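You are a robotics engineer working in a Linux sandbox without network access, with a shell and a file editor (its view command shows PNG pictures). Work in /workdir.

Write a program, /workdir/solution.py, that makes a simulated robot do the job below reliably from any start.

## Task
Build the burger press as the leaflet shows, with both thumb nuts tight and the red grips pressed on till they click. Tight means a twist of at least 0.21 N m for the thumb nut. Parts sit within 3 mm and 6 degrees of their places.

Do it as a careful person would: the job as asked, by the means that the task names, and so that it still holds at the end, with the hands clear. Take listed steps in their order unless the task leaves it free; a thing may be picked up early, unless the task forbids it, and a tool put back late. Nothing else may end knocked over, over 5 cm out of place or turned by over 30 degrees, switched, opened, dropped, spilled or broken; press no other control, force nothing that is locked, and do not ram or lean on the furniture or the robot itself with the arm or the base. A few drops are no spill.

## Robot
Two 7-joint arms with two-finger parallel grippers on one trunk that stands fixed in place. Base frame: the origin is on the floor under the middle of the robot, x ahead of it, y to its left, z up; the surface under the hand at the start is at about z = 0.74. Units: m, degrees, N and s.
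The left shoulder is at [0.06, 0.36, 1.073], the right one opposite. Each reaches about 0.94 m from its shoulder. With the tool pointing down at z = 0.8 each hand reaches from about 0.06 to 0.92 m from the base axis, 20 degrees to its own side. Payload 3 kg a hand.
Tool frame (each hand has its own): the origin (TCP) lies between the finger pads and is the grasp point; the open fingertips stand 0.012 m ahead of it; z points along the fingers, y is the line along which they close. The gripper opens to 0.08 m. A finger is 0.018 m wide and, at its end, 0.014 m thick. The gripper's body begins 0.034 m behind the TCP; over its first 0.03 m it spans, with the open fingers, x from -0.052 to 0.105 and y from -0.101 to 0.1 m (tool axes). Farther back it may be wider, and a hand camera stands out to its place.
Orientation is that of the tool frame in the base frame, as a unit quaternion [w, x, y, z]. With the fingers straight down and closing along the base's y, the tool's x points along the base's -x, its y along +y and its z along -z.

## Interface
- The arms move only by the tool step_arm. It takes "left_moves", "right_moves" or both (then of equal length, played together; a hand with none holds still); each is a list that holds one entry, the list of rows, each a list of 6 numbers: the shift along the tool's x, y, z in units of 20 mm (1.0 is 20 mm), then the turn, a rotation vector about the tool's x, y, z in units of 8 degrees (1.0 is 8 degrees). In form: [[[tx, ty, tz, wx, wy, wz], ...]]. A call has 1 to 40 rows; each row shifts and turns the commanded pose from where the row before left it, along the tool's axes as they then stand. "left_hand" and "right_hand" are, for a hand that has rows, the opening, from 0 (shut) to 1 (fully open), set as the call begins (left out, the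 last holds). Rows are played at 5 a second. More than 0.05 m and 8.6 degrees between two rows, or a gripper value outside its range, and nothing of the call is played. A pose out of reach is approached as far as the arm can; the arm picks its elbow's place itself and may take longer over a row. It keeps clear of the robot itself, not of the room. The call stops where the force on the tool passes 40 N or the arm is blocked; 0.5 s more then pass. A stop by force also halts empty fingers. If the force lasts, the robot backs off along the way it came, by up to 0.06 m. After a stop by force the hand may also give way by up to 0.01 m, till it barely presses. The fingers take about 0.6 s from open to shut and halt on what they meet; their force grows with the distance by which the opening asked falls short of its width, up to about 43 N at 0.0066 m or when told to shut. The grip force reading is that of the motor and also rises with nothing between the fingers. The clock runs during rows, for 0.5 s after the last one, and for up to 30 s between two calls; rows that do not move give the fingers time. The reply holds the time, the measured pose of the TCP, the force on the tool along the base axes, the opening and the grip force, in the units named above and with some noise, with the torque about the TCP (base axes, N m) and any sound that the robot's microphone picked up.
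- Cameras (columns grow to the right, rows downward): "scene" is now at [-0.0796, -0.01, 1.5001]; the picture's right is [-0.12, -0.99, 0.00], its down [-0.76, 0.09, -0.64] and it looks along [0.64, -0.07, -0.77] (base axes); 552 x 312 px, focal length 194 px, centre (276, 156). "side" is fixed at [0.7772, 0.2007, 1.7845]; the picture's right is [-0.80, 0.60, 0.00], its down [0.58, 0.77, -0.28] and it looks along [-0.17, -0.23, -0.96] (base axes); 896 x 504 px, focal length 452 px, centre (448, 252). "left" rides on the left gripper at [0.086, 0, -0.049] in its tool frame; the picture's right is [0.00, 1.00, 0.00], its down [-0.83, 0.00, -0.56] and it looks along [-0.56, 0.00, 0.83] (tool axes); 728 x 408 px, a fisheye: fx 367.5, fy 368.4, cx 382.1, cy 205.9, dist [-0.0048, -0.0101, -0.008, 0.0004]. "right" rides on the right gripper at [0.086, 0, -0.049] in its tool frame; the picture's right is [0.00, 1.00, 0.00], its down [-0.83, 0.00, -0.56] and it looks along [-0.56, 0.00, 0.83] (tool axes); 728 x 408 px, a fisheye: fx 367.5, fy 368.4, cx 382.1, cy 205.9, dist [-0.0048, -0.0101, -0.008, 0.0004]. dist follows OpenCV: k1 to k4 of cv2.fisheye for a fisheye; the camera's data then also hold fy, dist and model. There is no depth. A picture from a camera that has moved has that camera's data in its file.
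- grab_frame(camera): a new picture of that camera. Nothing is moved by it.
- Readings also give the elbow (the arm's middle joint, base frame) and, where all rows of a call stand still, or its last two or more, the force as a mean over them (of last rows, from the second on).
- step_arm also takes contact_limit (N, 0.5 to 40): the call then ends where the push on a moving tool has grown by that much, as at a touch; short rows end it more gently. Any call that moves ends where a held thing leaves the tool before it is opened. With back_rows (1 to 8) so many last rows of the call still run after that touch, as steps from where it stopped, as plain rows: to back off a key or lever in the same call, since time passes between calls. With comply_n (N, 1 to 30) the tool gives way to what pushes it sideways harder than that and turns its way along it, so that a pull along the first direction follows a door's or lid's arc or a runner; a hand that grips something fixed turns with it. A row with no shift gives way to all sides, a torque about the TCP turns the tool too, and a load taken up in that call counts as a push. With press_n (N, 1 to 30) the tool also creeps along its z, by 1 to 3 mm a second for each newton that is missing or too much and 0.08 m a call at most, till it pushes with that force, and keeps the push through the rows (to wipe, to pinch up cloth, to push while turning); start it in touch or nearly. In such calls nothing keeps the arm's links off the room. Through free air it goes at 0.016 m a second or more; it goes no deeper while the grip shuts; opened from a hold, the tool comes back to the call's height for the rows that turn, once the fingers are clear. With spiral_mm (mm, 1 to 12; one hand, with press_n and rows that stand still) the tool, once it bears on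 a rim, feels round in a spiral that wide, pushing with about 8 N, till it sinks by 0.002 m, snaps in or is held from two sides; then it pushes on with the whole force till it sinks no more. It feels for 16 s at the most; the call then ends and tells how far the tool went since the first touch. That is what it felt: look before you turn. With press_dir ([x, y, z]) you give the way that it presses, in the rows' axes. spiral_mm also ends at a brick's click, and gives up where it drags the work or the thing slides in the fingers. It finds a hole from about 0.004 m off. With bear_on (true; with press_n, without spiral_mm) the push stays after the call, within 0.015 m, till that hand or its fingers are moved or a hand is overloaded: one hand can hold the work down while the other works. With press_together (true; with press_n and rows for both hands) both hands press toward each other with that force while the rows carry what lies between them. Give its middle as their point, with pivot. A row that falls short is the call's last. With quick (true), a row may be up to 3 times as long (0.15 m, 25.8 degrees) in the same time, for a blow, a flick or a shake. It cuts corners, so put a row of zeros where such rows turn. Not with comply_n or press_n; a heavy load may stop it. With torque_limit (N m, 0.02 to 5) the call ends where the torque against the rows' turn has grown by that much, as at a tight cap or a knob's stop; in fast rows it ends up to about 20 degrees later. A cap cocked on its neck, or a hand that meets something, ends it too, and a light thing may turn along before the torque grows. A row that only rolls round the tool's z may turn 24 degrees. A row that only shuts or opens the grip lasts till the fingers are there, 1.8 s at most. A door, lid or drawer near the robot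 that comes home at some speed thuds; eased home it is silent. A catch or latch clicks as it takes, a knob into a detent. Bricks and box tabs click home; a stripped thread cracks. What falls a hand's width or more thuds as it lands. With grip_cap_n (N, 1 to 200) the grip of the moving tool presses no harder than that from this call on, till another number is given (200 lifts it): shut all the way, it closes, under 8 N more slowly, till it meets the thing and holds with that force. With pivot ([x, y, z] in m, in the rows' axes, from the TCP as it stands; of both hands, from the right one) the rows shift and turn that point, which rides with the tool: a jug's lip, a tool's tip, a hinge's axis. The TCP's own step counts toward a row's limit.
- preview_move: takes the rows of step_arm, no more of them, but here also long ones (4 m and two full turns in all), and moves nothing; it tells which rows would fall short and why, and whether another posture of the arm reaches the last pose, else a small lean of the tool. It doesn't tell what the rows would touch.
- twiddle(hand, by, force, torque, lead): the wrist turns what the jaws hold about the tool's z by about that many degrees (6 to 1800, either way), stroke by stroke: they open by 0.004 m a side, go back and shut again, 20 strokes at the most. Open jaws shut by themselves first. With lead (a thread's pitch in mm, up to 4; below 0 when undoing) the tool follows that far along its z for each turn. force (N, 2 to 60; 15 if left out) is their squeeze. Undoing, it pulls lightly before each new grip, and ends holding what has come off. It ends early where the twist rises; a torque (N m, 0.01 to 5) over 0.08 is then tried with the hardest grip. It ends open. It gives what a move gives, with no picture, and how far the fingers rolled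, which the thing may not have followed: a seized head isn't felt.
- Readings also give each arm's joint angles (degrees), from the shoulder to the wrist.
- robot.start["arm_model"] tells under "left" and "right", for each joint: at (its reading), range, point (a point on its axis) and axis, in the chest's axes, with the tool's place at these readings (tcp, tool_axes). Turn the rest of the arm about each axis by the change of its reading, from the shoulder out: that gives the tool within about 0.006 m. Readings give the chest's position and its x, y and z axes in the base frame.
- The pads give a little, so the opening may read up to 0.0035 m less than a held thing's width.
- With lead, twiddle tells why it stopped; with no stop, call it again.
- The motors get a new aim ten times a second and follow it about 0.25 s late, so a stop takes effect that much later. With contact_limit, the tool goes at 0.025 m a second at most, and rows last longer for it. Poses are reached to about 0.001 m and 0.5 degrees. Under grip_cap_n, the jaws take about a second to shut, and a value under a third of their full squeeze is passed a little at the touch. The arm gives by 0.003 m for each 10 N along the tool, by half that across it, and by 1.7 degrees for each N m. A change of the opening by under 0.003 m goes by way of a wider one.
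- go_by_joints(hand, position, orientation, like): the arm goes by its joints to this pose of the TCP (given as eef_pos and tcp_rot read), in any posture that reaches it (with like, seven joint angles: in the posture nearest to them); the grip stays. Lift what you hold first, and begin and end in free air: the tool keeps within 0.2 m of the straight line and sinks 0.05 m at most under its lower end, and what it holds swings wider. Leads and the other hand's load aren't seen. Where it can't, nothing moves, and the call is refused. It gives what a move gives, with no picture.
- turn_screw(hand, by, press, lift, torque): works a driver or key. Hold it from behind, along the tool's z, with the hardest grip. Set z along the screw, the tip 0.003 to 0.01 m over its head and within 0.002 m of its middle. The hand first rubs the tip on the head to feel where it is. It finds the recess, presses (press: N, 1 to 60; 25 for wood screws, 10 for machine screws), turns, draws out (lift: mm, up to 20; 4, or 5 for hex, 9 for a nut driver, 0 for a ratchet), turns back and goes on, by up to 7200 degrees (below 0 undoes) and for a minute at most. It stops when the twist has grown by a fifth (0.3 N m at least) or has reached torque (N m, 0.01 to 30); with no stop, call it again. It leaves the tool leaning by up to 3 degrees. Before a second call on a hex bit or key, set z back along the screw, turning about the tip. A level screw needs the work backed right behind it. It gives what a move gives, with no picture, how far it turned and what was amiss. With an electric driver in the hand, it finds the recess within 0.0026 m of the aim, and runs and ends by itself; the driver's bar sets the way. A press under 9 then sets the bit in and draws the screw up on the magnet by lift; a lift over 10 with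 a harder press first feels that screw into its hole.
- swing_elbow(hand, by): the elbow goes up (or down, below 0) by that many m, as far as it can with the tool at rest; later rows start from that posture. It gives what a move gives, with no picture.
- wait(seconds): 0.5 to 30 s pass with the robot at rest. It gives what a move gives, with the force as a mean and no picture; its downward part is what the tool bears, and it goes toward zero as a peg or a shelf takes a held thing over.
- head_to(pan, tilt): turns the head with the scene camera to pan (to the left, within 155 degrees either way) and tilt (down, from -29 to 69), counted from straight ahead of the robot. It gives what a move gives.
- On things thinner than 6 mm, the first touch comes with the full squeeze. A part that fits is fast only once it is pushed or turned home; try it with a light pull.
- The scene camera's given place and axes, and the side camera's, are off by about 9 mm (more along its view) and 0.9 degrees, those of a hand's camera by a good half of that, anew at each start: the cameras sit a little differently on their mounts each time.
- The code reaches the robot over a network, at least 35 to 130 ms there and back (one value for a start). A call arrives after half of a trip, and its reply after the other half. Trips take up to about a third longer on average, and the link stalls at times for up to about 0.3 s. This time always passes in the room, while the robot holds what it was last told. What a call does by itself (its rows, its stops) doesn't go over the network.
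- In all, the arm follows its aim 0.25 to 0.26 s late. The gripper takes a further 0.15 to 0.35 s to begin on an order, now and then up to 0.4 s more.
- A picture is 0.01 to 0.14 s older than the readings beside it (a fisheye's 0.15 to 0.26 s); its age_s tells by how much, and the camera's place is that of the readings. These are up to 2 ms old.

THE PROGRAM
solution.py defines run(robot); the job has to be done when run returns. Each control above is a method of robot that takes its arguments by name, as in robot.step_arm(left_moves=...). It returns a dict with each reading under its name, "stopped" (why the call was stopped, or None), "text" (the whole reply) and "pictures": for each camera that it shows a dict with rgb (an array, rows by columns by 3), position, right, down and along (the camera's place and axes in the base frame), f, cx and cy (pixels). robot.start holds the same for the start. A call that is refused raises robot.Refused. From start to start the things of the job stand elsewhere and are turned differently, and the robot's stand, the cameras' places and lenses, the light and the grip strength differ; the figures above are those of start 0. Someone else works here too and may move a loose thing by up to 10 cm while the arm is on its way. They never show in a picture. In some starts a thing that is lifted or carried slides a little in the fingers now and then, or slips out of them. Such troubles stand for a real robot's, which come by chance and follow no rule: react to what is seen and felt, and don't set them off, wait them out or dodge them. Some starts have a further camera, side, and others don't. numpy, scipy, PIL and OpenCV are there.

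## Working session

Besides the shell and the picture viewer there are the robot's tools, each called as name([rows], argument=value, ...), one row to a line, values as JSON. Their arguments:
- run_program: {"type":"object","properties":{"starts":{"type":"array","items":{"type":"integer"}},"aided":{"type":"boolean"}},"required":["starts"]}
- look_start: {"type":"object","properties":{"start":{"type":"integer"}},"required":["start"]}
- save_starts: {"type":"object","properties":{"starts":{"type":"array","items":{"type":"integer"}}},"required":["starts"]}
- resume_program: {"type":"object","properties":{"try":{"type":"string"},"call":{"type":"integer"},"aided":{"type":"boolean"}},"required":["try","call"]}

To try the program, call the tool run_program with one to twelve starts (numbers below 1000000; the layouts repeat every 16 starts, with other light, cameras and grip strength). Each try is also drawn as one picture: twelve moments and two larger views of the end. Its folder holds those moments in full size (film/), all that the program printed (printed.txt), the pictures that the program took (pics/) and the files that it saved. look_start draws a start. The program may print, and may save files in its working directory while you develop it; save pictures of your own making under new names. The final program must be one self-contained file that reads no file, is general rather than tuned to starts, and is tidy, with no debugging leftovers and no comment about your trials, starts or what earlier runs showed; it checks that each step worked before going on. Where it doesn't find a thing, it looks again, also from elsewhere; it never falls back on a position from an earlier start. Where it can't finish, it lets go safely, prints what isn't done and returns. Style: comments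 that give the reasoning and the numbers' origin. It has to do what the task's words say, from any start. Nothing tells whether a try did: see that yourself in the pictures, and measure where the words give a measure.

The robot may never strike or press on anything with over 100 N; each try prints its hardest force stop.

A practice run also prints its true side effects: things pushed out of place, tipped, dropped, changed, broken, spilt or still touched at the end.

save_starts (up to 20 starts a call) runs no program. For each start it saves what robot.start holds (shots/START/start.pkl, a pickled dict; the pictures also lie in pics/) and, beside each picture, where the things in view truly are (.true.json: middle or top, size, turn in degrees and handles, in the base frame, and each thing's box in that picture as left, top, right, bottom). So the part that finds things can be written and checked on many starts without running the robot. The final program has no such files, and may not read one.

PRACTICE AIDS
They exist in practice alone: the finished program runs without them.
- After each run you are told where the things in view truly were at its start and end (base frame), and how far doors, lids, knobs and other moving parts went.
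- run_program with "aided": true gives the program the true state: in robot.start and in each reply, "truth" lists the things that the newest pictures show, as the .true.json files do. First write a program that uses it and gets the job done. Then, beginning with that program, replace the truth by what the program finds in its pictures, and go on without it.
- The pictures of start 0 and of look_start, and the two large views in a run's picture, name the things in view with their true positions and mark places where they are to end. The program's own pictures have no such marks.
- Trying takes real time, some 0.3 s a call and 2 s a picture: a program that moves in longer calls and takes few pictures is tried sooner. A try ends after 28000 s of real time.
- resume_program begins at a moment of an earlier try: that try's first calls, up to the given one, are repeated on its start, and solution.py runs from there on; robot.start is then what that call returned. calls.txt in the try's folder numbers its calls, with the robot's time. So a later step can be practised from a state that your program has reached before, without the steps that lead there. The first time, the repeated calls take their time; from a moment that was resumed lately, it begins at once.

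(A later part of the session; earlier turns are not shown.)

run_program(starts=[121,122,125,130,132,136,139,140,143,144,145,147])

```text
start 121: the program ran to its end; ended at 1527 s after 728 calls; force stops 0; side effects: none; picture: runs/034_start121/film.png
truly, at the start (base frame, m): press base middle [0.588, 0.03, 0.815], turned -90.0 degrees; mould disc middle [0.701, 0.145, 0.755], turned 36.0 degrees; mould ring middle [0.473, 0.236, 0.76], turned 118.0 degrees; plunger middle [0.475, -0.014, 0.791], turned 122.0 degrees; mould disc middle [0.591, 0.25, 0.755], turned -34.0 degrees; mould ring middle [0.66, 0.379, 0.77], turned 176.0 degrees; plunger middle [0.64, -0.359, 0.796], turned 83.0 degrees; mould disc middle [0.743, 0.236, 0.755], turned -90.0 degrees; mould ring middle [0.674, 0.225, 0.77], turned -89.0 degrees; plunger middle [0.641, -0.271, 0.796], turned -79.0 degrees; bridge bar middle [0.785, 0.047, 0.756], turned 93.0 degrees; spacer tube middle [0.515, 0.401, 0.785], turned 146.0 degrees; spacer tube middle [0.661, -0.2, 0.785], turned 109.0 degrees; palm grip middle [0.726, -0.211, 0.766], turned 147.0 degrees; palm grip middle [0.654, -0.151, 0.766], turned -18.0 degrees; palm grip middle [0.553, -0.186, 0.766], turned 22.0 degrees
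truly, at the end (base frame, m): press base middle [0.587, 0.03, 0.815], turned -90.0 degrees; mould disc middle [0.587, 0.03, 0.774], turned 14.0 degrees; mould ring middle [0.587, 0.108, 0.789], turned 120.0 degrees; plunger middle [0.588, 0.108, 0.826], turned 100.0 degrees; mould disc middle [0.588, -0.049, 0.774], turned -10.0 degrees; mould ring middle [0.588, 0.03, 0.789], turned 153.0 degrees; plunger middle [0.588, 0.03, 0.826], turned 127.0 degrees; mould disc middle [0.587, 0.108, 0.774], turned -137.0 degrees; mould ring middle [0.588, -0.049, 0.789], turned -65.0 degrees; plunger middle [0.589, -0.049, 0.826], turned -59.0 degrees; bridge bar middle [0.587, 0.03, 0.845], turned 90.0 degrees; spacer tube middle [0.586, 0.154, 0.804], turned 117.0 degrees; spacer tube middle [0.588, -0.095, 0.804], turned 62.0 degrees; palm grip middle [0.589, -0.049, 0.877], turned 163.0 degrees; palm grip middle [0.588, 0.108, 0.877], turned -28.0 degrees; palm grip middle [0.588, 0.03, 0.877], turned 58.0 degrees
Looking the table over again: the plunger slipped.
Looking the table over again: the plunger slipped.
Looking the table over again: the bar can't be got at.
The press is built.

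start 122: the program ran to its end; ended at 1253 s after 595 calls; force stops 0; side effects: none; picture: runs/034_start122/film.png
truly, at the start (base frame, m): press base middle [0.638, -0.07, 0.815], turned -90.0 degrees; mould disc middle [0.551, 0.141, 0.755], turned -135.0 degrees; mould ring middle [0.618, 0.24, 0.77], turned -90.0 degrees; plunger middle [0.619, -0.442, 0.796], turned 14.0 degrees; mould disc middle [0.716, 0.124, 0.755], turned -146.0 degrees; mould ring middle [0.613, 0.32, 0.77], turned 82.0 degrees; plunger middle [0.526, -0.093, 0.791], turned -104.0 degrees; mould disc middle [0.793, 0.136, 0.755], turned -90.0 degrees; mould ring middle [0.717, 0.215, 0.77], turned 159.0 degrees; plunger middle [0.829, -0.333, 0.796], turned 72.0 degrees; bridge bar middle [0.818, -0.07, 0.756], turned -89.0 degrees; spacer tube middle [0.88, -0.214, 0.775], turned 74.0 degrees; spacer tube middle [0.839, 0.226, 0.785], turned -30.0 degrees; palm grip middle [0.838, -0.437, 0.766], turned 111.0 degrees; palm grip middle [0.695, -0.32, 0.766], turned 160.0 degrees; palm grip middle [0.734, -0.442, 0.766], turned -92.0 degrees
truly, at the end (base frame, m): press base middle [0.636, -0.07, 0.815], turned -90.0 degrees; mould disc middle [0.636, -0.148, 0.774], turned 164.0 degrees; mould ring middle [0.637, -0.071, 0.789], turned -105.0 degrees; plunger middle [0.636, 0.01, 0.826], turned 67.0 degrees; mould disc middle [0.636, 0.009, 0.774], turned -83.0 degrees; mould ring middle [0.636, 0.009, 0.789], turned 41.0 degrees; plunger middle [0.636, -0.148, 0.826], turned -53.0 degrees; mould disc middle [0.636, -0.07, 0.774], turned -84.0 degrees; mould ring middle [0.636, -0.148, 0.789], turned 141.0 degrees; plunger middle [0.637, -0.07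, 0.826], turned 96.0 degrees; bridge bar middle [0.636, -0.069, 0.845], turned -90.0 degrees; spacer tube middle [0.637, -0.195, 0.804], turned 128.0 degrees; spacer tube middle [0.636, 0.055, 0.804], turned -69.0 degrees; palm grip middle [0.636, -0.148, 0.877], turned 118.0 degrees; palm grip middle [0.637, -0.07, 0.877], turned -166.0 degrees; palm grip middle [0.636, 0.01, 0.877], turned 55.0 degrees
The press is built.

start 125: the program ran to its end; ended at 1291 s after 603 calls; force stops 0; side effects: none; picture: runs/034_start125/film.png
truly, at the start (base frame, m): press base middle [0.588, -0.12, 0.815], turned -90.0 degrees; mould disc middle [0.403, 0.004, 0.746], turned 128.0 degrees; mould ring middle [0.775, 0.252, 0.77], turned -82.0 degrees; plunger middle [0.562, -0.36, 0.796], turned -179.0 degrees; mould disc middle [0.631, 0.075, 0.755], turned -31.0 degrees; mould ring middle [0.66, 0.263, 0.77], turned 180.0 degrees; plunger middle [0.48, -0.128, 0.792], turned -1.0 degrees; mould disc middle [0.518, 0.271, 0.755], turned -69.0 degrees; mould ring middle [0.545, 0.105, 0.77], turned 103.0 degrees; plunger middle [0.476, -0.419, 0.787], turned -162.0 degrees; bridge bar middle [0.768, -0.12, 0.756], turned -89.0 degrees; spacer tube middle [0.741, 0.121, 0.785], turned 55.0 degrees; spacer tube middle [0.668, -0.085, 0.785], turned -162.0 degrees; palm grip middle [0.574, -0.488, 0.766], turned 133.0 degrees; palm grip middle [0.783, -0.466, 0.766], turned 101.0 degrees; palm grip middle [0.645, -0.479, 0.766], turned 118.0 degrees
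truly, at the end (base frame, m): press base middle [0.587, -0.12, 0.815], turned -90.0 degrees; mould disc middle [0.587, -0.198, 0.774], turned 102.0 degrees; mould ring middle [0.587, -0.042, 0.789], turned -166.0 degrees; plunger middle [0.587, -0.041, 0.826], turned -159.0 degrees; mould disc middle [0.587, -0.119, 0.774], turned -7.0 degrees; mould ring middle [0.587, -0.119, 0.789], turned -159.0 degrees; plunger middle [0.587, -0.198, 0.826], turned 39.0 degrees; mould disc middle [0.587, -0.042, 0.774], turned -66.0 degrees; mould ring middle [0.587, -0.198, 0.789], turned 12.0 degrees; plunger middle [0.588, -0.119, 0.826], turned -98.0 degrees; bridge bar middle [0.587, -0.119, 0.845], turned -90.0 degrees; spacer tube middle [0.587, 0.006, 0.804], turned 42.0 degrees; spacer tube middle [0.587, -0.245, 0.804], turned 106.0 degrees; palm grip middle [0.588, -0.119, 0.877], turned -150.0 degrees; palm grip middle [0.587, -0.198, 0.877], turned 137.0 degrees; palm grip middle [0.587, -0.041, 0.877], turned 138.0 degrees
Looking the table over again: the disc isn't where it was.
The press is built.

start 130: the program ran to its end; ended at 1386 s after 634 calls; force stops 0; side effects: none; picture: runs/034_start130/film.png
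truly, at the start (base frame, m): press base middle [0.638, -0.27, 0.815], turned -90.0 degrees; mould disc middle [0.742, -0.148, 0.755], turned 36.0 degrees; mould ring middle [0.679, -0.048, 0.77], turned -140.0 degrees; plunger middle [0.516, -0.576, 0.787], turned -22.0 degrees; mould disc middle [0.54, 0.008, 0.752], turned 170.0 degrees; mould ring middle [0.701, 0.093, 0.77], turned 71.0 degrees; plunger middle [0.758, -0.586, 0.796], turned -132.0 degrees; mould disc middle [0.805, -0.004, 0.755], turned 93.0 degrees; mould ring middle [0.799, 0.095, 0.77], turned 141.0 degrees; plunger middle [0.675, -0.562, 0.796], turned 160.0 degrees; bridge bar middle [0.818, -0.27, 0.756], turned -89.0 degrees; spacer tube middle [0.729, -0.32, 0.785], turned -131.0 degrees; spacer tube middle [0.512, -0.166, 0.749], turned -91.0 degrees; palm grip middle [0.771, -0.667, 0.766], turned -136.0 degrees; palm grip middle [0.846, -0.568, 0.766], turned -138.0 degrees; palm grip middle [0.517, -0.44, 0.756], turned 74.0 degrees
truly, at the end (base frame, m): press base middle [0.637, -0.27, 0.815], turned -90.0 degrees; mould disc middle [0.637, -0.271, 0.774], turned 15.0 degrees; mould ring middle [0.637, -0.349, 0.789], turned 168.0 degrees; plunger middle [0.637, -0.271, 0.826], turned 58.0 degrees; mould disc middle [0.637, -0.349, 0.774], turned -177.0 degrees; mould ring middle [0.637, -0.271, 0.789], turned 74.0 degrees; plunger middle [0.636, -0.349, 0.826], turned -86.0 degrees; mould disc middle [0.637, -0.192, 0.774], turned 133.0 degrees; mould ring middle [0.637, -0.192, 0.789], turned 132.0 degrees; plunger middle [0.637, -0.192, 0.826], turned -163.0 degrees; bridge bar middle [0.637, -0.271, 0.845], turned -90.0 degrees; spacer tube middle [0.637, -0.396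, 0.804], turned -171.0 degrees; spacer tube middle [0.637, -0.146, 0.804], turned -137.0 degrees; palm grip middle [0.637, -0.271, 0.877], turned -11.0 degrees; palm grip middle [0.637, -0.192, 0.877], turned -75.0 degrees; palm grip middle [0.636, -0.349, 0.877], turned 150.0 degrees
Looking the table over again: the grip isn't where it was.
The press is built.

start 132: the program ran to its end; ended at 1393 s after 661 calls; force stops 0; side effects: none; picture: runs/034_start132/film.png
truly, at the start (base frame, m): press base middle [0.514, -0.176, 0.811], turned 149.0 degrees; mould disc middle [0.585, 0.023, 0.755], turned -149.0 degrees; mould ring middle [0.608, 0.114, 0.77], turned 29.0 degrees; plunger middle [0.847, -0.491, 0.796], turned -96.0 degrees; mould disc middle [0.701, 0.051, 0.755], turned 170.0 degrees; mould ring middle [0.71, 0.137, 0.77], turned -90.0 degrees; plunger middle [0.677, -0.398, 0.796], turned -123.0 degrees; mould disc middle [0.803, 0.204, 0.755], turned -118.0 degrees; mould ring middle [0.793, 0.106, 0.77], turned -4.0 degrees; plunger middle [0.828, -0.396, 0.796], turned -40.0 degrees; bridge bar middle [0.818, -0.17, 0.756], turned -89.0 degrees; spacer tube middle [0.626, 0.28, 0.749], turned 7.0 degrees; spacer tube middle [0.709, -0.136, 0.785], turned -47.0 degrees; palm grip middle [0.602, -0.564, 0.766], turned 125.0 degrees; palm grip middle [0.709, -0.538, 0.766], turned 159.0 degrees; palm grip middle [0.624, -0.503, 0.766], turned -69.0 degrees
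truly, at the end (base frame, m): press base middle [0.512, -0.178, 0.811], turned 149.0 degrees; mould disc middle [0.581, -0.218, 0.773], turned -99.0 degrees; mould ring middle [0.58, -0.219, 0.788], turned 14.0 degrees; plunger middle [0.578, -0.218, 0.825], turned 7.0 degrees; mould disc middle [0.514, -0.178, 0.77], turned -171.0 degrees; mould ring middle [0.446, -0.139, 0.782], turned -102.0 degrees; plunger middle [0.511, -0.177, 0.822], turned -114.0 degrees; mould disc middle [0.447, -0.138, 0.767], turned -82.0 degrees; mould ring middle [0.513, -0.178, 0.785], turned -30.0 degrees; plunger middle [0.445, -0.138, 0.819], turned 45.0 degrees; bridge bar middle [0.511, -0.177, 0.841], turned -31.0 degrees; spacer tube middle [0.405, -0.114, 0.795], turned 12.0 degrees; spacer tube middle [0.619, -0.242, 0.805], turned -15.0 degrees; palm grip middle [0.576, -0.217, 0.876], turned -137.0 degrees; palm grip middle [0.509, -0.176, 0.873], turned -75.0 degrees; palm grip middle [0.443, -0.137, 0.87], turned 7.0 degrees
Looking the table over again: the disc isn't where it was.
Looking the table over again: the tube slipped.
The press is built.

start 136: the program ran to its end; ended at 1717 s after 807 calls; force stops 0; side effects: none; picture: runs/034_start136/film.png
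truly, at the start (base frame, m): press base middle [0.588, -0.27, 0.815], turned -90.0 degrees; mould disc middle [0.563, -0.07, 0.755], turned -90.0 degrees; mould ring middle [0.473, -0.066, 0.76], turned -120.0 degrees; plunger middle [0.756, -0.649, 0.796], turned -25.0 degrees; mould disc middle [0.655, -0.044, 0.755], turned 71.0 degrees; mould ring middle [0.772, 0.112, 0.77], turned -117.0 degrees; plunger middle [0.527, -0.652, 0.796], turned -86.0 degrees; mould disc middle [0.739, 0.023, 0.755], turned 107.0 degrees; mould ring middle [0.594, 0.144, 0.767], turned -66.0 degrees; plunger middle [0.652, -0.504, 0.796], turned 44.0 degrees; bridge bar middle [0.795, -0.257, 0.756], turned -88.0 degrees; spacer tube middle [0.68, -0.249, 0.785], turned -112.0 degrees; spacer tube middle [0.551, 0.009, 0.785], turned -153.0 degrees; palm grip middle [0.844, -0.495, 0.76], turned 83.0 degrees; palm grip middle [0.557, -0.573, 0.766], turned 39.0 degrees; palm grip middle [0.761, -0.57, 0.766], turned 151.0 degrees
truly, at the end (base frame, m): press base middle [0.585, -0.268, 0.815], turned -89.0 degrees; mould disc middle [0.587, -0.346, 0.774], turned -96.0 degrees; mould ring middle [0.587, -0.346, 0.789], turned -165.0 degrees; plunger middle [0.585, -0.268, 0.826], turned 63.0 degrees; mould disc middle [0.585, -0.268, 0.774], turned 36.0 degrees; mould ring middle [0.584, -0.189, 0.789], turned -135.0 degrees; plunger middle [0.584, -0.189, 0.826], turned 5.0 degrees; mould disc middle [0.584, -0.189, 0.774], turned 147.0 degrees; mould ring middle [0.586, -0.268, 0.789], turned -74.0 degrees; plunger middle [0.588, -0.346, 0.826], turned 73.0 degrees; bridge bar middle [0.585, -0.268, 0.845], turned -89.0 degrees; spacer tube middle [0.588, -0.392,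 0.804], turned -144.0 degrees; spacer tube middle [0.583, -0.143, 0.804], turned 161.0 degrees; palm grip middle [0.584, -0.189, 0.877], turned -159.0 degrees; palm grip middle [0.588, -0.346, 0.877], turned 72.0 degrees; palm grip middle [0.585, -0.268, 0.877], turned 145.0 degrees
Looking the table over again: the disc has slid too far in the fingers.
Looking the table over again: the disc slipped.
Looking the table over again: the grip may have rolled since it was laid down.
Looking the table over again: the grip may have rolled since it was laid down.
Looking the table over again: the grip may have rolled since it was laid down.
The press is built.

start 139: the program ran to its end; ended at 1193 s after 562 calls; force stops 0; side effects: none; picture: runs/034_start139/film.png
truly, at the start (base frame, m): press base middle [0.514, -0.116, 0.811], turned -138.0 degrees; mould disc middle [0.576, 0.218, 0.755], turned -96.0 degrees; mould ring middle [0.522, 0.14, 0.76], turned -166.0 degrees; plunger middle [0.529, -0.378, 0.792], turned 176.0 degrees; mould disc middle [0.756, -0.095, 0.755], turned -80.0 degrees; mould ring middle [0.687, 0.238, 0.77], turned 87.0 degrees; plunger middle [0.711, -0.221, 0.796], turned -75.0 degrees; mould disc middle [0.633, 0.096, 0.755], turned 95.0 degrees; mould ring middle [0.802, 0.184, 0.77], turned -90.0 degrees; plunger middle [0.847, -0.463, 0.796], turned -171.0 degrees; bridge bar middle [0.818, -0.12, 0.756], turned -89.0 degrees; spacer tube middle [0.838, 0.267, 0.785], turned 139.0 degrees; spacer tube middle [0.819, 0.065, 0.785], turned 110.0 degrees; palm grip middle [0.828, -0.383, 0.766], turned -107.0 degrees; palm grip middle [0.516, -0.3, 0.756], turned -97.0 degrees; palm grip middle [0.737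, -0.396, 0.766], turned -18.0 degrees
truly, at the end (base frame, m): press base middle [0.512, -0.113, 0.811], turned -138.0 degrees; mould disc middle [0.571, -0.06, 0.773], turned -93.0 degrees; mould ring middle [0.456, -0.166, 0.782], turned 149.0 degrees; plunger middle [0.455, -0.166, 0.819], turned -154.0 degrees; mould disc middle [0.514, -0.113, 0.77], turned -43.0 degrees; mould ring middle [0.57, -0.06, 0.788], turned 81.0 degrees; plunger middle [0.512, -0.114, 0.822], turned -104.0 degrees; mould disc middle [0.456, -0.165, 0.767], turned 70.0 degrees; mould ring middle [0.513, -0.113, 0.785], turned -112.0 degrees; plunger middle [0.568, -0.061, 0.825], turned -75.0 degrees; bridge bar middle [0.511, -0.113, 0.841], turned -138.0 degrees; spacer tube middle [0.604, -0.029, 0.805], turned 144.0 degrees; spacer tube middle [0.42, -0.197, 0.795], turned 33.0 degrees; palm grip middle [0.51, -0.115, 0.873], turned -56.0 degrees; palm grip middle [0.453, -0.167, 0.87], turned -100.0 degrees; palm grip middle [0.566, -0.061, 0.876], turned -27.0 degrees
The press is built.

start 140: the program ran to its end; ended at 1299 s after 640 calls; force stops 0; side effects: none; picture: runs/034_start140/film.png
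truly, at the start (base frame, m): press base middle [0.688, -0.07, 0.815], turned -90.0 degrees; mould disc middle [0.53, -0.123, 0.746], turned -171.0 degrees; mould ring middle [0.793, 0.045, 0.77], turned -51.0 degrees; plunger middle [0.614, -0.445, 0.796], turned -123.0 degrees; mould disc middle [0.529, 0.012, 0.746], turned 80.0 degrees; mould ring middle [0.568, 0.154, 0.76], turned -136.0 degrees; plunger middle [0.68, -0.268, 0.796], turned -62.0 degrees; mould disc middle [0.691, 0.132, 0.755], turned 61.0 degrees; mould ring middle [0.822, 0.296, 0.77], turned 47.0 degrees; plunger middle [0.864, -0.362, 0.796], turned 93.0 degrees; bridge bar middle [0.868, -0.07, 0.756], turned -89.0 degrees; spacer tube middle [0.821, -0.183, 0.785], turned -59.0 degrees; spacer tube middle [0.805, -0.142, 0.785], turned 150.0 degrees; palm grip middle [0.573, -0.333, 0.756], turned 151.0 degrees; palm grip middle [0.733, -0.456, 0.766], turned 94.0 degrees; palm grip middle [0.739, -0.382, 0.766], turned -180.0 degrees
truly, at the end (base frame, m): press base middle [0.687, -0.07, 0.815], turned -90.0 degrees; mould disc middle [0.687, -0.07, 0.774], turned -176.0 degrees; mould ring middle [0.687, -0.07, 0.789], turned -75.0 degrees; plunger middle [0.687, -0.07, 0.826], turned -75.0 degrees; mould disc middle [0.687, -0.148, 0.774], turned 115.0 degrees; mould ring middle [0.687, -0.149, 0.789], turned 151.0 degrees; plunger middle [0.686, -0.148, 0.826], turned -42.0 degrees; mould disc middle [0.686, 0.008, 0.774], turned 76.0 degrees; mould ring middle [0.686, 0.008, 0.789], turned 123.0 degrees; plunger middle [0.686, 0.008, 0.826], turned 164.0 degrees; bridge bar middle [0.687, -0.069, 0.845], turned -90.0 degrees; spacer tube middle [0.687, 0.055, 0.804],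 turned -39.0 degrees; spacer tube middle [0.687, -0.195, 0.804], turned 120.0 degrees; palm grip middle [0.687, -0.07, 0.877], turned -178.0 degrees; palm grip middle [0.686, 0.008, 0.877], turned -154.0 degrees; palm grip middle [0.686, -0.148, 0.877], turned -145.0 degrees
Looking the table over again: the right hand didn't get all the way down.
The press is built.

start 143: the program ran to its end; ended at 1248 s after 565 calls; force stops 0; side effects: none; picture: runs/034_start143/film.png
truly, at the start (base frame, m): press base middle [0.588, 0.03, 0.815], turned -90.0 degrees; mould disc middle [0.534, 0.282, 0.755], turned -1.0 degrees; mould ring middle [0.532, 0.389, 0.77], turned -5.0 degrees; plunger middle [0.563, -0.175, 0.796], turned -90.0 degrees; mould disc middle [0.642, 0.262, 0.755], turned -35.0 degrees; mould ring middle [0.692, 0.081, 0.77], turned -159.0 degrees; plunger middle [0.475, -0.054, 0.791], turned 35.0 degrees; mould disc middle [0.768, 0.276, 0.755], turned -81.0 degrees; mould ring middle [0.473, 0.171, 0.76], turned -23.0 degrees; plunger middle [0.765, -0.171, 0.796], turned -157.0 degrees; bridge bar middle [0.768, 0.03, 0.756], turned -89.0 degrees; spacer tube middle [0.482, 0.243, 0.775], turned -86.0 degrees; spacer tube middle [0.638, -0.216, 0.785], turned -149.0 degrees; palm grip middle [0.581, -0.319, 0.766], turned -145.0 degrees; palm grip middle [0.785, -0.289, 0.766], turned 2.0 degrees; palm grip middle [0.664, -0.278, 0.766], turned 111.0 degrees
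truly, at the end (base frame, m): press base middle [0.588, 0.03, 0.815], turned -90.0 degrees; mould disc middle [0.587, 0.03, 0.774], turned 32.0 degrees; mould ring middle [0.588, 0.03, 0.789], turned -35.0 degrees; plunger middle [0.588, 0.03, 0.826], turned -71.0 degrees; mould disc middle [0.587, 0.107, 0.774], turned -37.0 degrees; mould ring middle [0.588, -0.049, 0.789], turned -164.0 degrees; plunger middle [0.588, 0.108, 0.826], turned 84.0 degrees; mould disc middle [0.587, -0.049, 0.774], turned -105.0 degrees; mould ring middle [0.588, 0.107, 0.789], turned -25.0 degrees; plunger middle [0.588, -0.048, 0.826], turned -133.0 degrees; bridge bar middle [0.588, 0.03, 0.845], turned -90.0 degrees; spacer tube middle [0.587, 0.154, 0.804], turned -100.0 degrees; spacer tube middle [0.588, -0.096, 0.804], turned 175.0 degrees; palm grip middle [0.588, 0.03, 0.877], turned -105.0 degrees; palm grip middle [0.588, -0.048, 0.877], turned 45.0 degrees; palm grip middle [0.588, 0.108, 0.877], turned 144.0 degrees
The press is built.

start 144: the program ran to its end; ended at 1307 s after 609 calls; force stops 0; side effects: none; picture: runs/034_start144/film.png
truly, at the start (base frame, m): press base middle [0.506, -0.018, 0.813], turned -1.0 degrees; mould disc middle [0.426, 0.113, 0.746], turned -98.0 degrees; mould ring middle [0.532, 0.321, 0.77], turned 55.0 degrees; plunger middle [0.57, -0.239, 0.796], turned -115.0 degrees; mould disc middle [0.626, 0.132, 0.755], turned -7.0 degrees; mould ring middle [0.644, 0.26, 0.77], turned -77.0 degrees; plunger middle [0.503, -0.379, 0.796], turned -135.0 degrees; mould disc middle [0.726, 0.146, 0.755], turned 87.0 degrees; mould ring middle [0.756, 0.245, 0.77], turned -73.0 degrees; plunger middle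 [0.603, -0.133, 0.796], turned -149.0 degrees; bridge bar middle [0.763, -0.078, 0.756], turned -89.0 degrees; spacer tube middle [0.698, 0.003, 0.785], turned 8.0 degrees; spacer tube middle [0.505, -0.237, 0.785], turned 146.0 degrees; palm grip middle [0.674, -0.459, 0.766], turned 163.0 degrees; palm grip middle [0.749, -0.433, 0.766], turned -2.0 degrees; palm grip middle [0.69, -0.096, 0.766], turned 75.0 degrees
truly, at the end (base frame, m): press base middle [0.505, -0.018, 0.813], turned -2.0 degrees; mould disc middle [0.584, -0.021, 0.774], turned -177.0 degrees; mould ring middle [0.584, -0.021, 0.788], turned -18.0 degrees; plunger middle [0.428, -0.015, 0.822], turned -59.0 degrees; mould disc middle [0.506, -0.018, 0.772], turned -11.0 degrees; mould ring middle [0.429, -0.015, 0.784], turned -39.0 degrees; plunger middle [0.505, -0.018, 0.824], turned -100.0 degrees; mould disc middle [0.428, -0.015, 0.77], turned 129.0 degrees; mould ring middle [0.506, -0.018, 0.786], turned -140.0 degrees; plunger middle [0.584, -0.021, 0.826], turned -147.0 degrees; bridge bar middle [0.505, -0.019, 0.842], turned 178.0 degrees; spacer tube middle [0.38, -0.013, 0.798], turned 62.0 degrees; spacer tube middle [0.63, -0.023, 0.804], turned 114.0 degrees; palm grip middle [0.503, -0.018, 0.874], turned -80.0 degrees; palm grip middle [0.583, -0.021, 0.876], turned -31.0 degrees; palm grip middle [0.427, -0.015, 0.872], turned 127.0 degrees
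Looking the table over again: the ring slipped.
The press is built.

start 145: the program ran to its end; ended at 1226 s after 556 calls; force stops 0; side effects: none; picture: runs/034_start145/film.png
truly, at the start (base frame, m): press base middle [0.588, -0.17, 0.815], turned -90.0 degrees; mould disc middle [0.563, 0.03, 0.755], turned -90.0 degrees; mould ring middle [0.467, 0.063, 0.76], turned 32.0 degrees; plunger middle [0.471, -0.341, 0.787], turned -154.0 degrees; mould disc middle [0.653, 0.033, 0.755], turned -90.0 degrees; mould ring middle [0.625, 0.201, 0.77], turned 118.0 degrees; plunger middle [0.478, -0.483, 0.791], turned -78.0 degrees; mould disc middle [0.515, 0.186, 0.755], turned -162.0 degrees; mould ring middle [0.752, 0.134, 0.77], turned -90.0 degrees; plunger middle [0.644, -0.406, 0.796], turned 159.0 degrees; bridge bar middle [0.768, -0.17, 0.756], turned -89.0 degrees; spacer tube middle [0.78, 0.21, 0.785], turned -162.0 degrees; spacer tube middle [0.725, 0.062, 0.785], turned -170.0 degrees; palm grip middle [0.402, -0.543, 0.757], turned 29.0 degrees; palm grip middle [0.66, -0.563, 0.766], turned 4.0 degrees; palm grip middle [0.768, -0.451, 0.766], turned -173.0 degrees
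truly, at the end (base frame, m): press base middle [0.587, -0.17, 0.815], turned -90.0 degrees; mould disc middle [0.587, -0.17, 0.774], turned -166.0 degrees; mould ring middle [0.588, -0.248, 0.789], turned -53.0 degrees; plunger middle [0.587, -0.169, 0.826], turned -137.0 degrees; mould disc middle [0.587, -0.092, 0.774], turned -35.0 degrees; mould ring middle [0.587, -0.092, 0.789], turned 85.0 degrees; plunger middle [0.587, -0.248, 0.826], turned 2.0 degrees; mould disc middle [0.587, -0.248, 0.774], turned -166.0 degrees; mould ring middle [0.586, -0.169, 0.789], turned -144.0 degrees; plunger middle [0.586, -0.092, 0.826], turned 179.0 degrees; bridge bar middle [0.587, -0.169, 0.845], turned -90.0 degrees; spacer tube middle [0.587, -0.045, 0.804], turned 177.0 degrees; spacer tube middle [0.587, -0.295, 0.804], turned 170.0 degrees; palm grip middle [0.587, -0.248, 0.877], turned 69.0 degrees; palm grip middle [0.587, -0.169, 0.877], turned 82.0 degrees; palm grip middle [0.586, -0.092, 0.877], turned -139.0 degrees
The press is built.

start 147: the program ran to its end; ended at 1237 s after 575 calls; force stops 0; side effects: none; picture: runs/034_start147/film.png
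truly, at the start (base frame, m): press base middle [0.528, -0.213, 0.812], turned 113.0 degrees; mould disc middle [0.594, 0.036, 0.755], turned 25.0 degrees; mould ring middle [0.539, 0.148, 0.767], turned -116.0 degrees; plunger middle [0.562, -0.553, 0.796], turned -21.0 degrees; mould disc middle [0.71, 0.008, 0.755], turned 11.0 degrees; mould ring middle [0.67, 0.163, 0.77], turned 47.0 degrees; plunger middle [0.652, -0.543, 0.796], turned -76.0 degrees; mould disc middle [0.795, 0.038, 0.755], turned -90.0 degrees; mould ring middle [0.794, 0.174, 0.77], turned -85.0 degrees; plunger middle [0.737, -0.069, 0.796], turned -3.0 degrees; bridge bar middle [0.758, -0.292, 0.756], turned -104.0 degrees; spacer tube middle [0.723, -0.122, 0.785], turned 81.0 degrees; spacer tube middle [0.887, -0.237, 0.775], turned -160.0 degrees; palm grip middle [0.452, -0.42, 0.757], turned 76.0 degrees; palm grip middle [0.726, -0.554, 0.766], turned -115.0 degrees; palm grip middle [0.632, -0.41, 0.766], turned 135.0 degrees
truly, at the end (base frame, m): press base middle [0.524, -0.215, 0.811], turned 112.0 degrees; mould disc middle [0.497, -0.143, 0.768], turned 18.0 degrees; mould ring middle [0.555, -0.288, 0.786], turned -96.0 degrees; plunger middle [0.493, -0.143, 0.82], turned 53.0 degrees; mould disc middle [0.556, -0.288, 0.772], turned 34.0 degrees; mould ring middle [0.496, -0.143, 0.782], turned 30.0 degrees; plunger middle [0.523, -0.216, 0.822], turned -3.0 degrees; mould disc middle [0.526, -0.215, 0.77], turned -166.0 degrees; mould ring middle [0.526, -0.216, 0.784], turned -147.0 degrees; plunger middle [0.552, -0.288, 0.824], turned 3.0 degrees; bridge bar middle [0.522, -0.214, 0.84], turned -68.0 degrees; spacer tube middle [0.477, -0.099, 0.796],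 turned 63.0 degrees; spacer tube middle [0.571, -0.331, 0.802], turned -89.0 degrees; palm grip middle [0.549, -0.288, 0.874], turned 157.0 degrees; palm grip middle [0.49, -0.143, 0.87], turned 47.0 degrees; palm grip middle [0.52, -0.215, 0.872], turned -172.0 degrees
The press is built.
```

```bash
cd /workdir; cmp solution.py /tmp/solution_v6.py && echo same; ls runs | tail -20; wc solution.py
```

```text
same
030_start128
030_start129
030_start131
031_start123
032_start104
032_start120
032_start88
033_start88
034_start121
034_start122
034_start125
034_start130
034_start132
034_start136
034_start139
034_start140
034_start143
034_start144
034_start145
034_start147
  2167  14229 113871 solution.py
```

```bash
cd /workdir; ls runs/034_start121 runs/034_start121/film; for d in runs/034_start*; do echo "== $d"; cat $d/printed.txt | tail -25; done
```

```text
runs/034_start121:
calls.txt
film
film.png
pics
printed.txt
solution.py

runs/034_start121/film:
00_0s.png
01_66s.png
02_108s.png
03_168s.png
04_238s.png
05_338s.png
06_422s.png
07_621s.png
08_854s.png
09_1119s.png
10_1370s.png
11_1527s.png
== runs/034_start121
Looking the table over again: the plunger slipped.
Looking the table over again: the plunger slipped.
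Looking the table over again: the bar can't be got at.
The press is built.
== runs/034_start122
The press is built.
== runs/034_start125
Looking the table over again: the disc isn't where it was.
The press is built.
== runs/034_start130
Looking the table over again: the grip isn't where it was.
The press is built.
== runs/034_start132
Looking the table over again: the disc isn't where it was.
Looking the table over again: the tube slipped.
The press is built.
== runs/034_start136
Looking the table over again: the disc has slid too far in the fingers.
Looking the table over again: the disc slipped.
Looking the table over again: the grip may have rolled since it was laid down.
Looking the table over again: the grip may have rolled since it was laid down.
Looking the table over again: the grip may have rolled since it was laid down.
The press is built.
== runs/034_start139
The press is built.
== runs/034_start140
Looking the table over again: the right hand didn't get all the way down.
The press is built.
== runs/034_start143
The press is built.
== runs/034_start144
Looking the table over again: the ring slipped.
The press is built.
== runs/034_start145
The press is built.
== runs/034_start147
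The press is built.
```

```bash
cd /workdir; python3 -c "
from PIL import Image
import glob
for f in sorted(glob.glob('runs/034_start*/film.png')):
    print(f, Image.open(f).size)
print(Image.open(glob.glob('runs/034_start121/film/11*')[0]).size)
"; ls runs/034_start121/pics | tail -10; tail -15 runs/034_start121/calls.txt
```

```text
runs/034_start121/film.png (1280, 1000)
runs/034_start122/film.png (1280, 1000)
runs/034_start125/film.png (1280, 1000)
runs/034_start130/film.png (1280, 1000)
runs/034_start132/film.png (1280, 1000)
runs/034_start136/film.png (1280, 1000)
runs/034_start139/film.png (1280, 1000)
runs/034_start140/film.png (1280, 1000)
runs/034_start143/film.png (1280, 1000)
runs/034_start144/film.png (1280, 1000)
runs/034_start145/film.png (1280, 1000)
runs/034_start147/film.png (1280, 1000)
(640, 400)
761_right.json
761_right.png
766_right.json
766_right.png
774_right.json
774_right.png
777_right.json
777_right.png
780_right.json
780_right.png
714 1509.1 s step_arm
715 1509.8 s step_arm
716 1512.0 s step_arm
717 1513.5 s step_arm
718 1515.1 s step_arm
719 1516.2 s wait
720 1516.2 s grab_frame
721 1517.2 s step_arm
722 1518.2 s wait
723 1518.3 s grab_frame
724 1519.8 s step_arm
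725 1520.8 s wait
726 1520.8 s grab_frame
727 1522.7 s step_arm
728 1527.2 s step_arm
```

View /workdir/runs/034_start121/film.png

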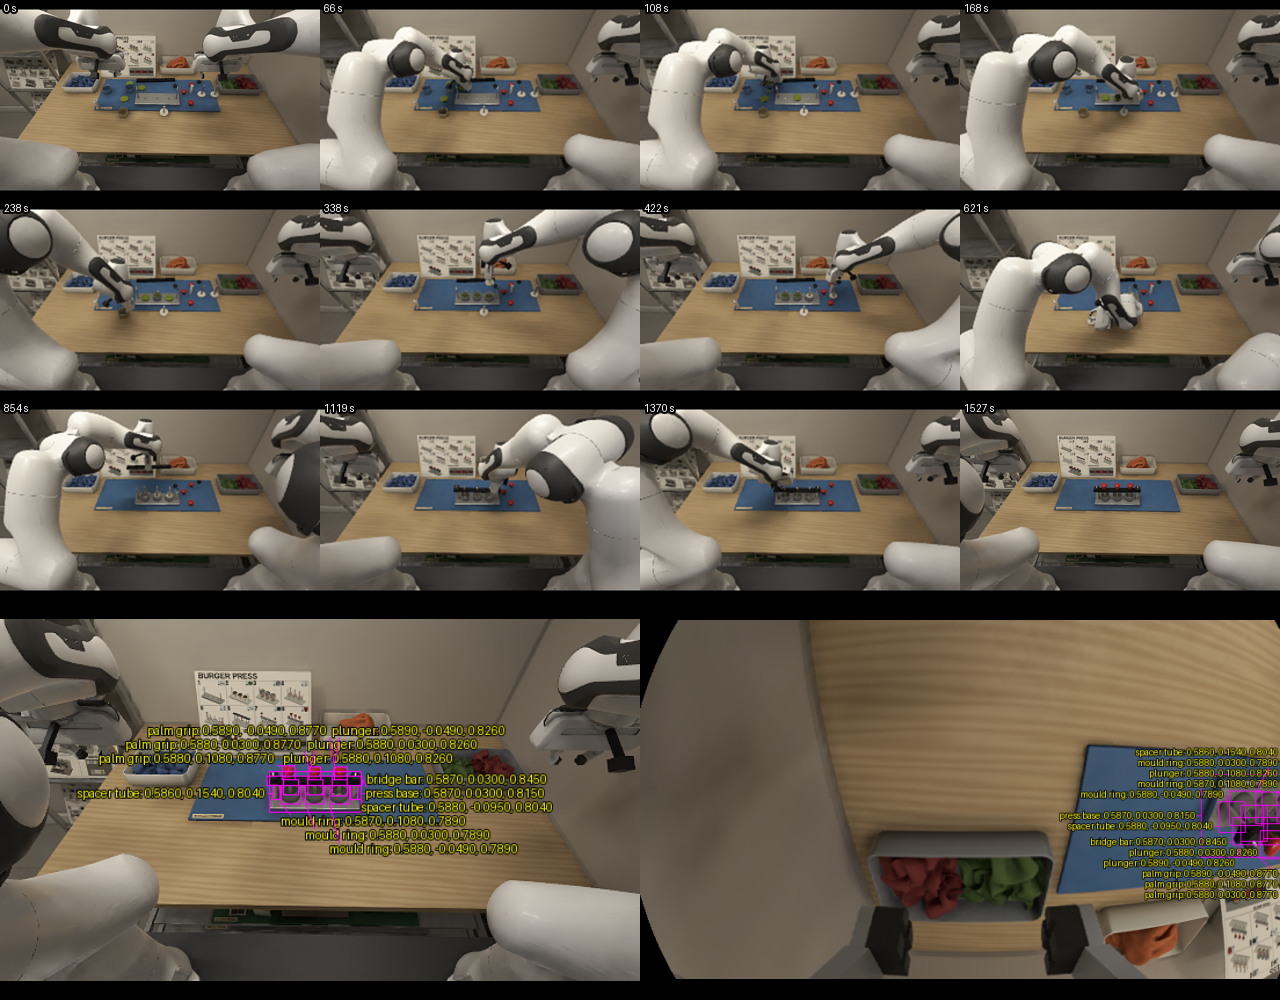

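```bash
cd /workdir; python3 - <<'E'
from PIL import Image, ImageDraw
import glob, os
runs=sorted(glob.glob('runs/034_start*'))
for part,rs in enumerate([runs[:4],runs[4:8],runs[8:]]):
    W=Image.new('RGB',(728*2,408*4))
    for i,r in enumerate(rs):
        ps=sorted(glob.glob(r+'/pics/*.png'),key=lambda p:int(os.path.basename(p).split('_')[0]))
        ps=[p for p in ps if 'left' in p or 'right' in p]
        for j,p in enumerate([ps[-3],ps[-1]]):
            im=Image.open(p).convert('RGB')
            ImageDraw.Draw(im).text((5,5),r[-8:]+' '+os.path.basename(p),fill=(255,255,0))
            W.paste(im,(728*j,408*i))
    W.save(f'/tmp/end_{part}.png')
E
```

```text
(no output)
```

View /tmp/end_0.png

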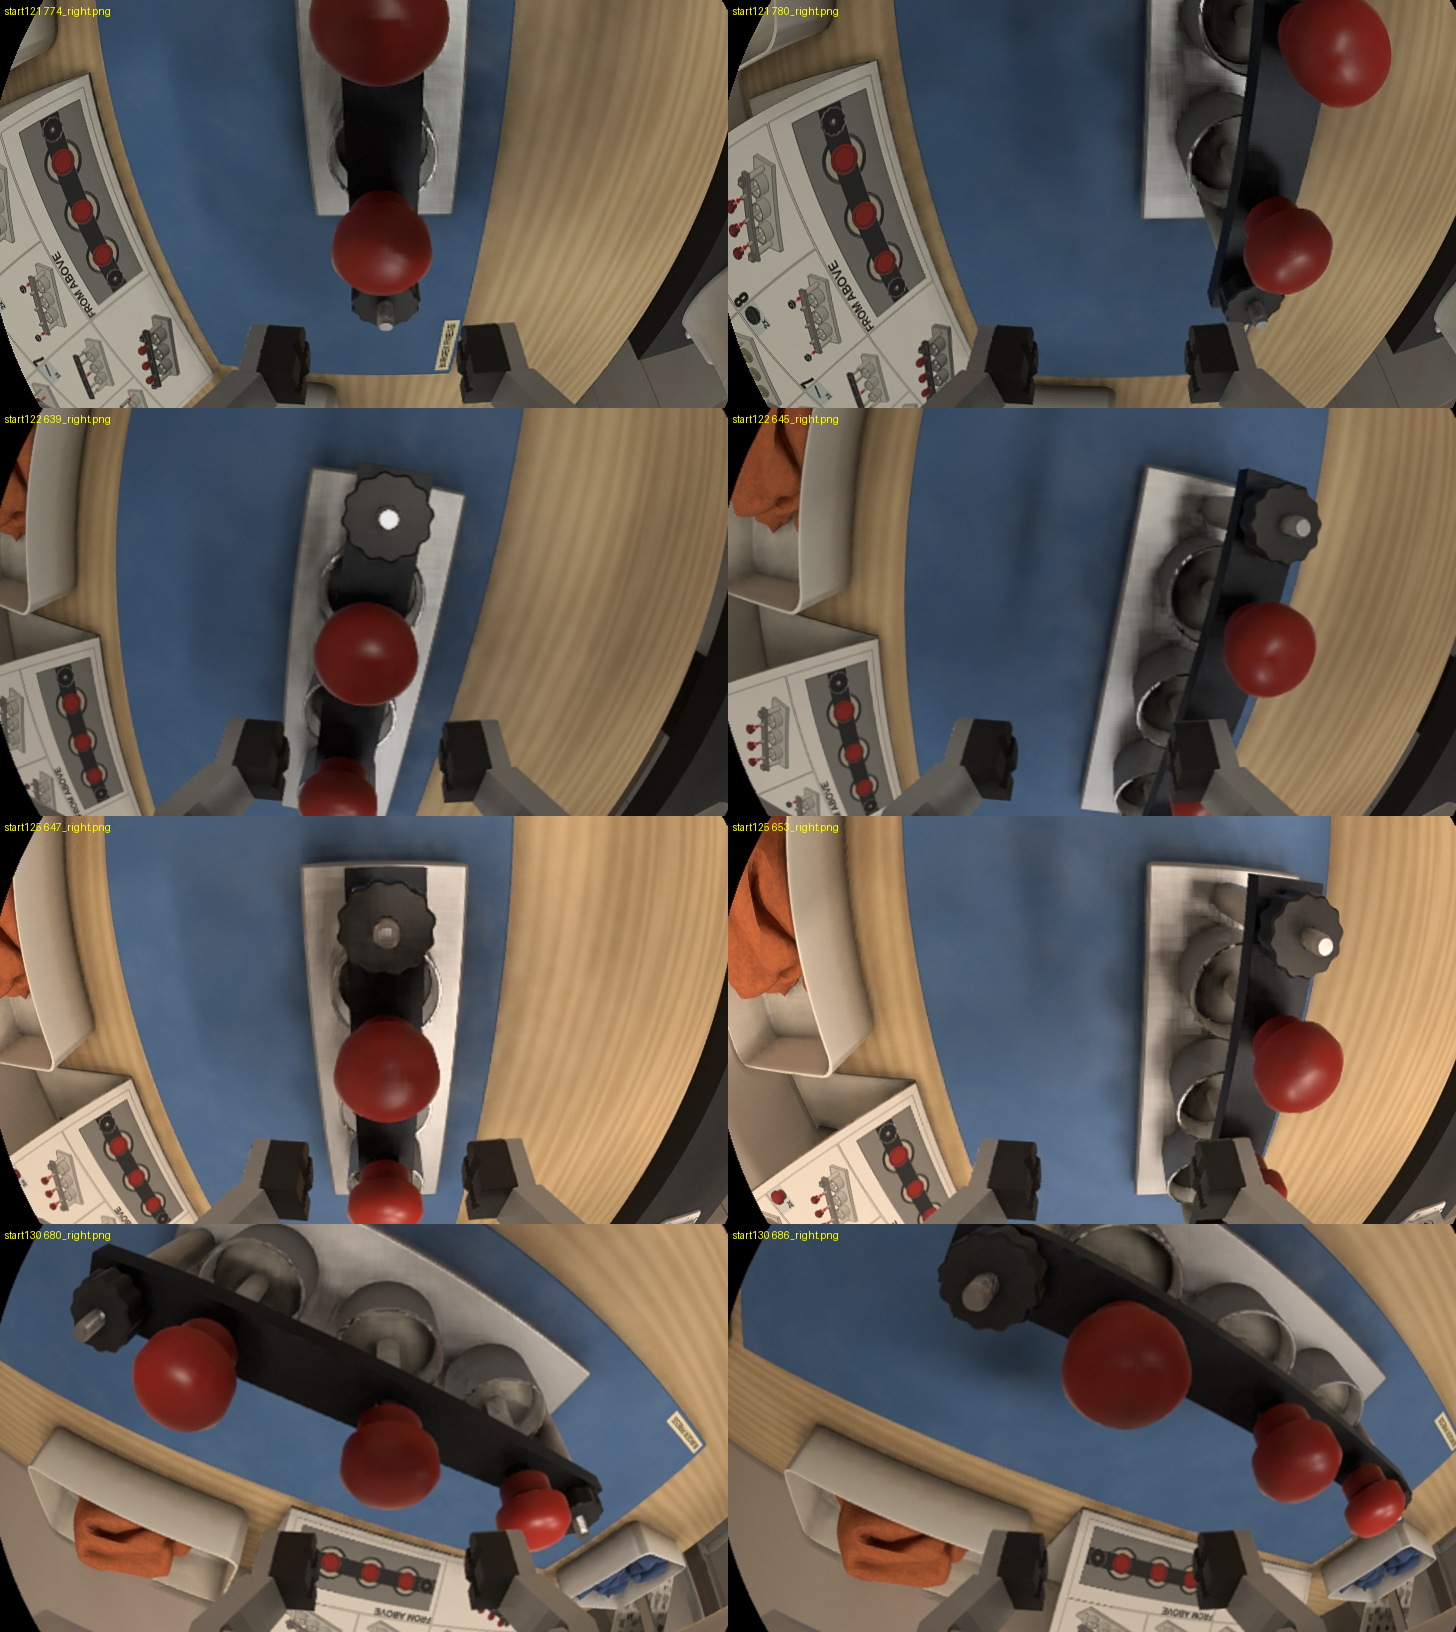

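```bash
cd /workdir; python3 - <<'E'
from PIL import Image, ImageDraw
import glob, os
runs=sorted(glob.glob('runs/034_start*'))
W=Image.new('RGB',(600*3,330*4))
for i,r in enumerate(runs):
    p=glob.glob(r+'/film/11_*')[0]
    im=Image.open(p).convert('RGB').crop((170,120,470,285)).resize((600,330),Image.LANCZOS)
    ImageDraw.Draw(im).text((5,5),r[-8:],fill=(255,255,0))
    W.paste(im,(600*(i%3),330*(i//3)))
W.save('/tmp/end_scene.png')
E
```

```text
(no output)
```

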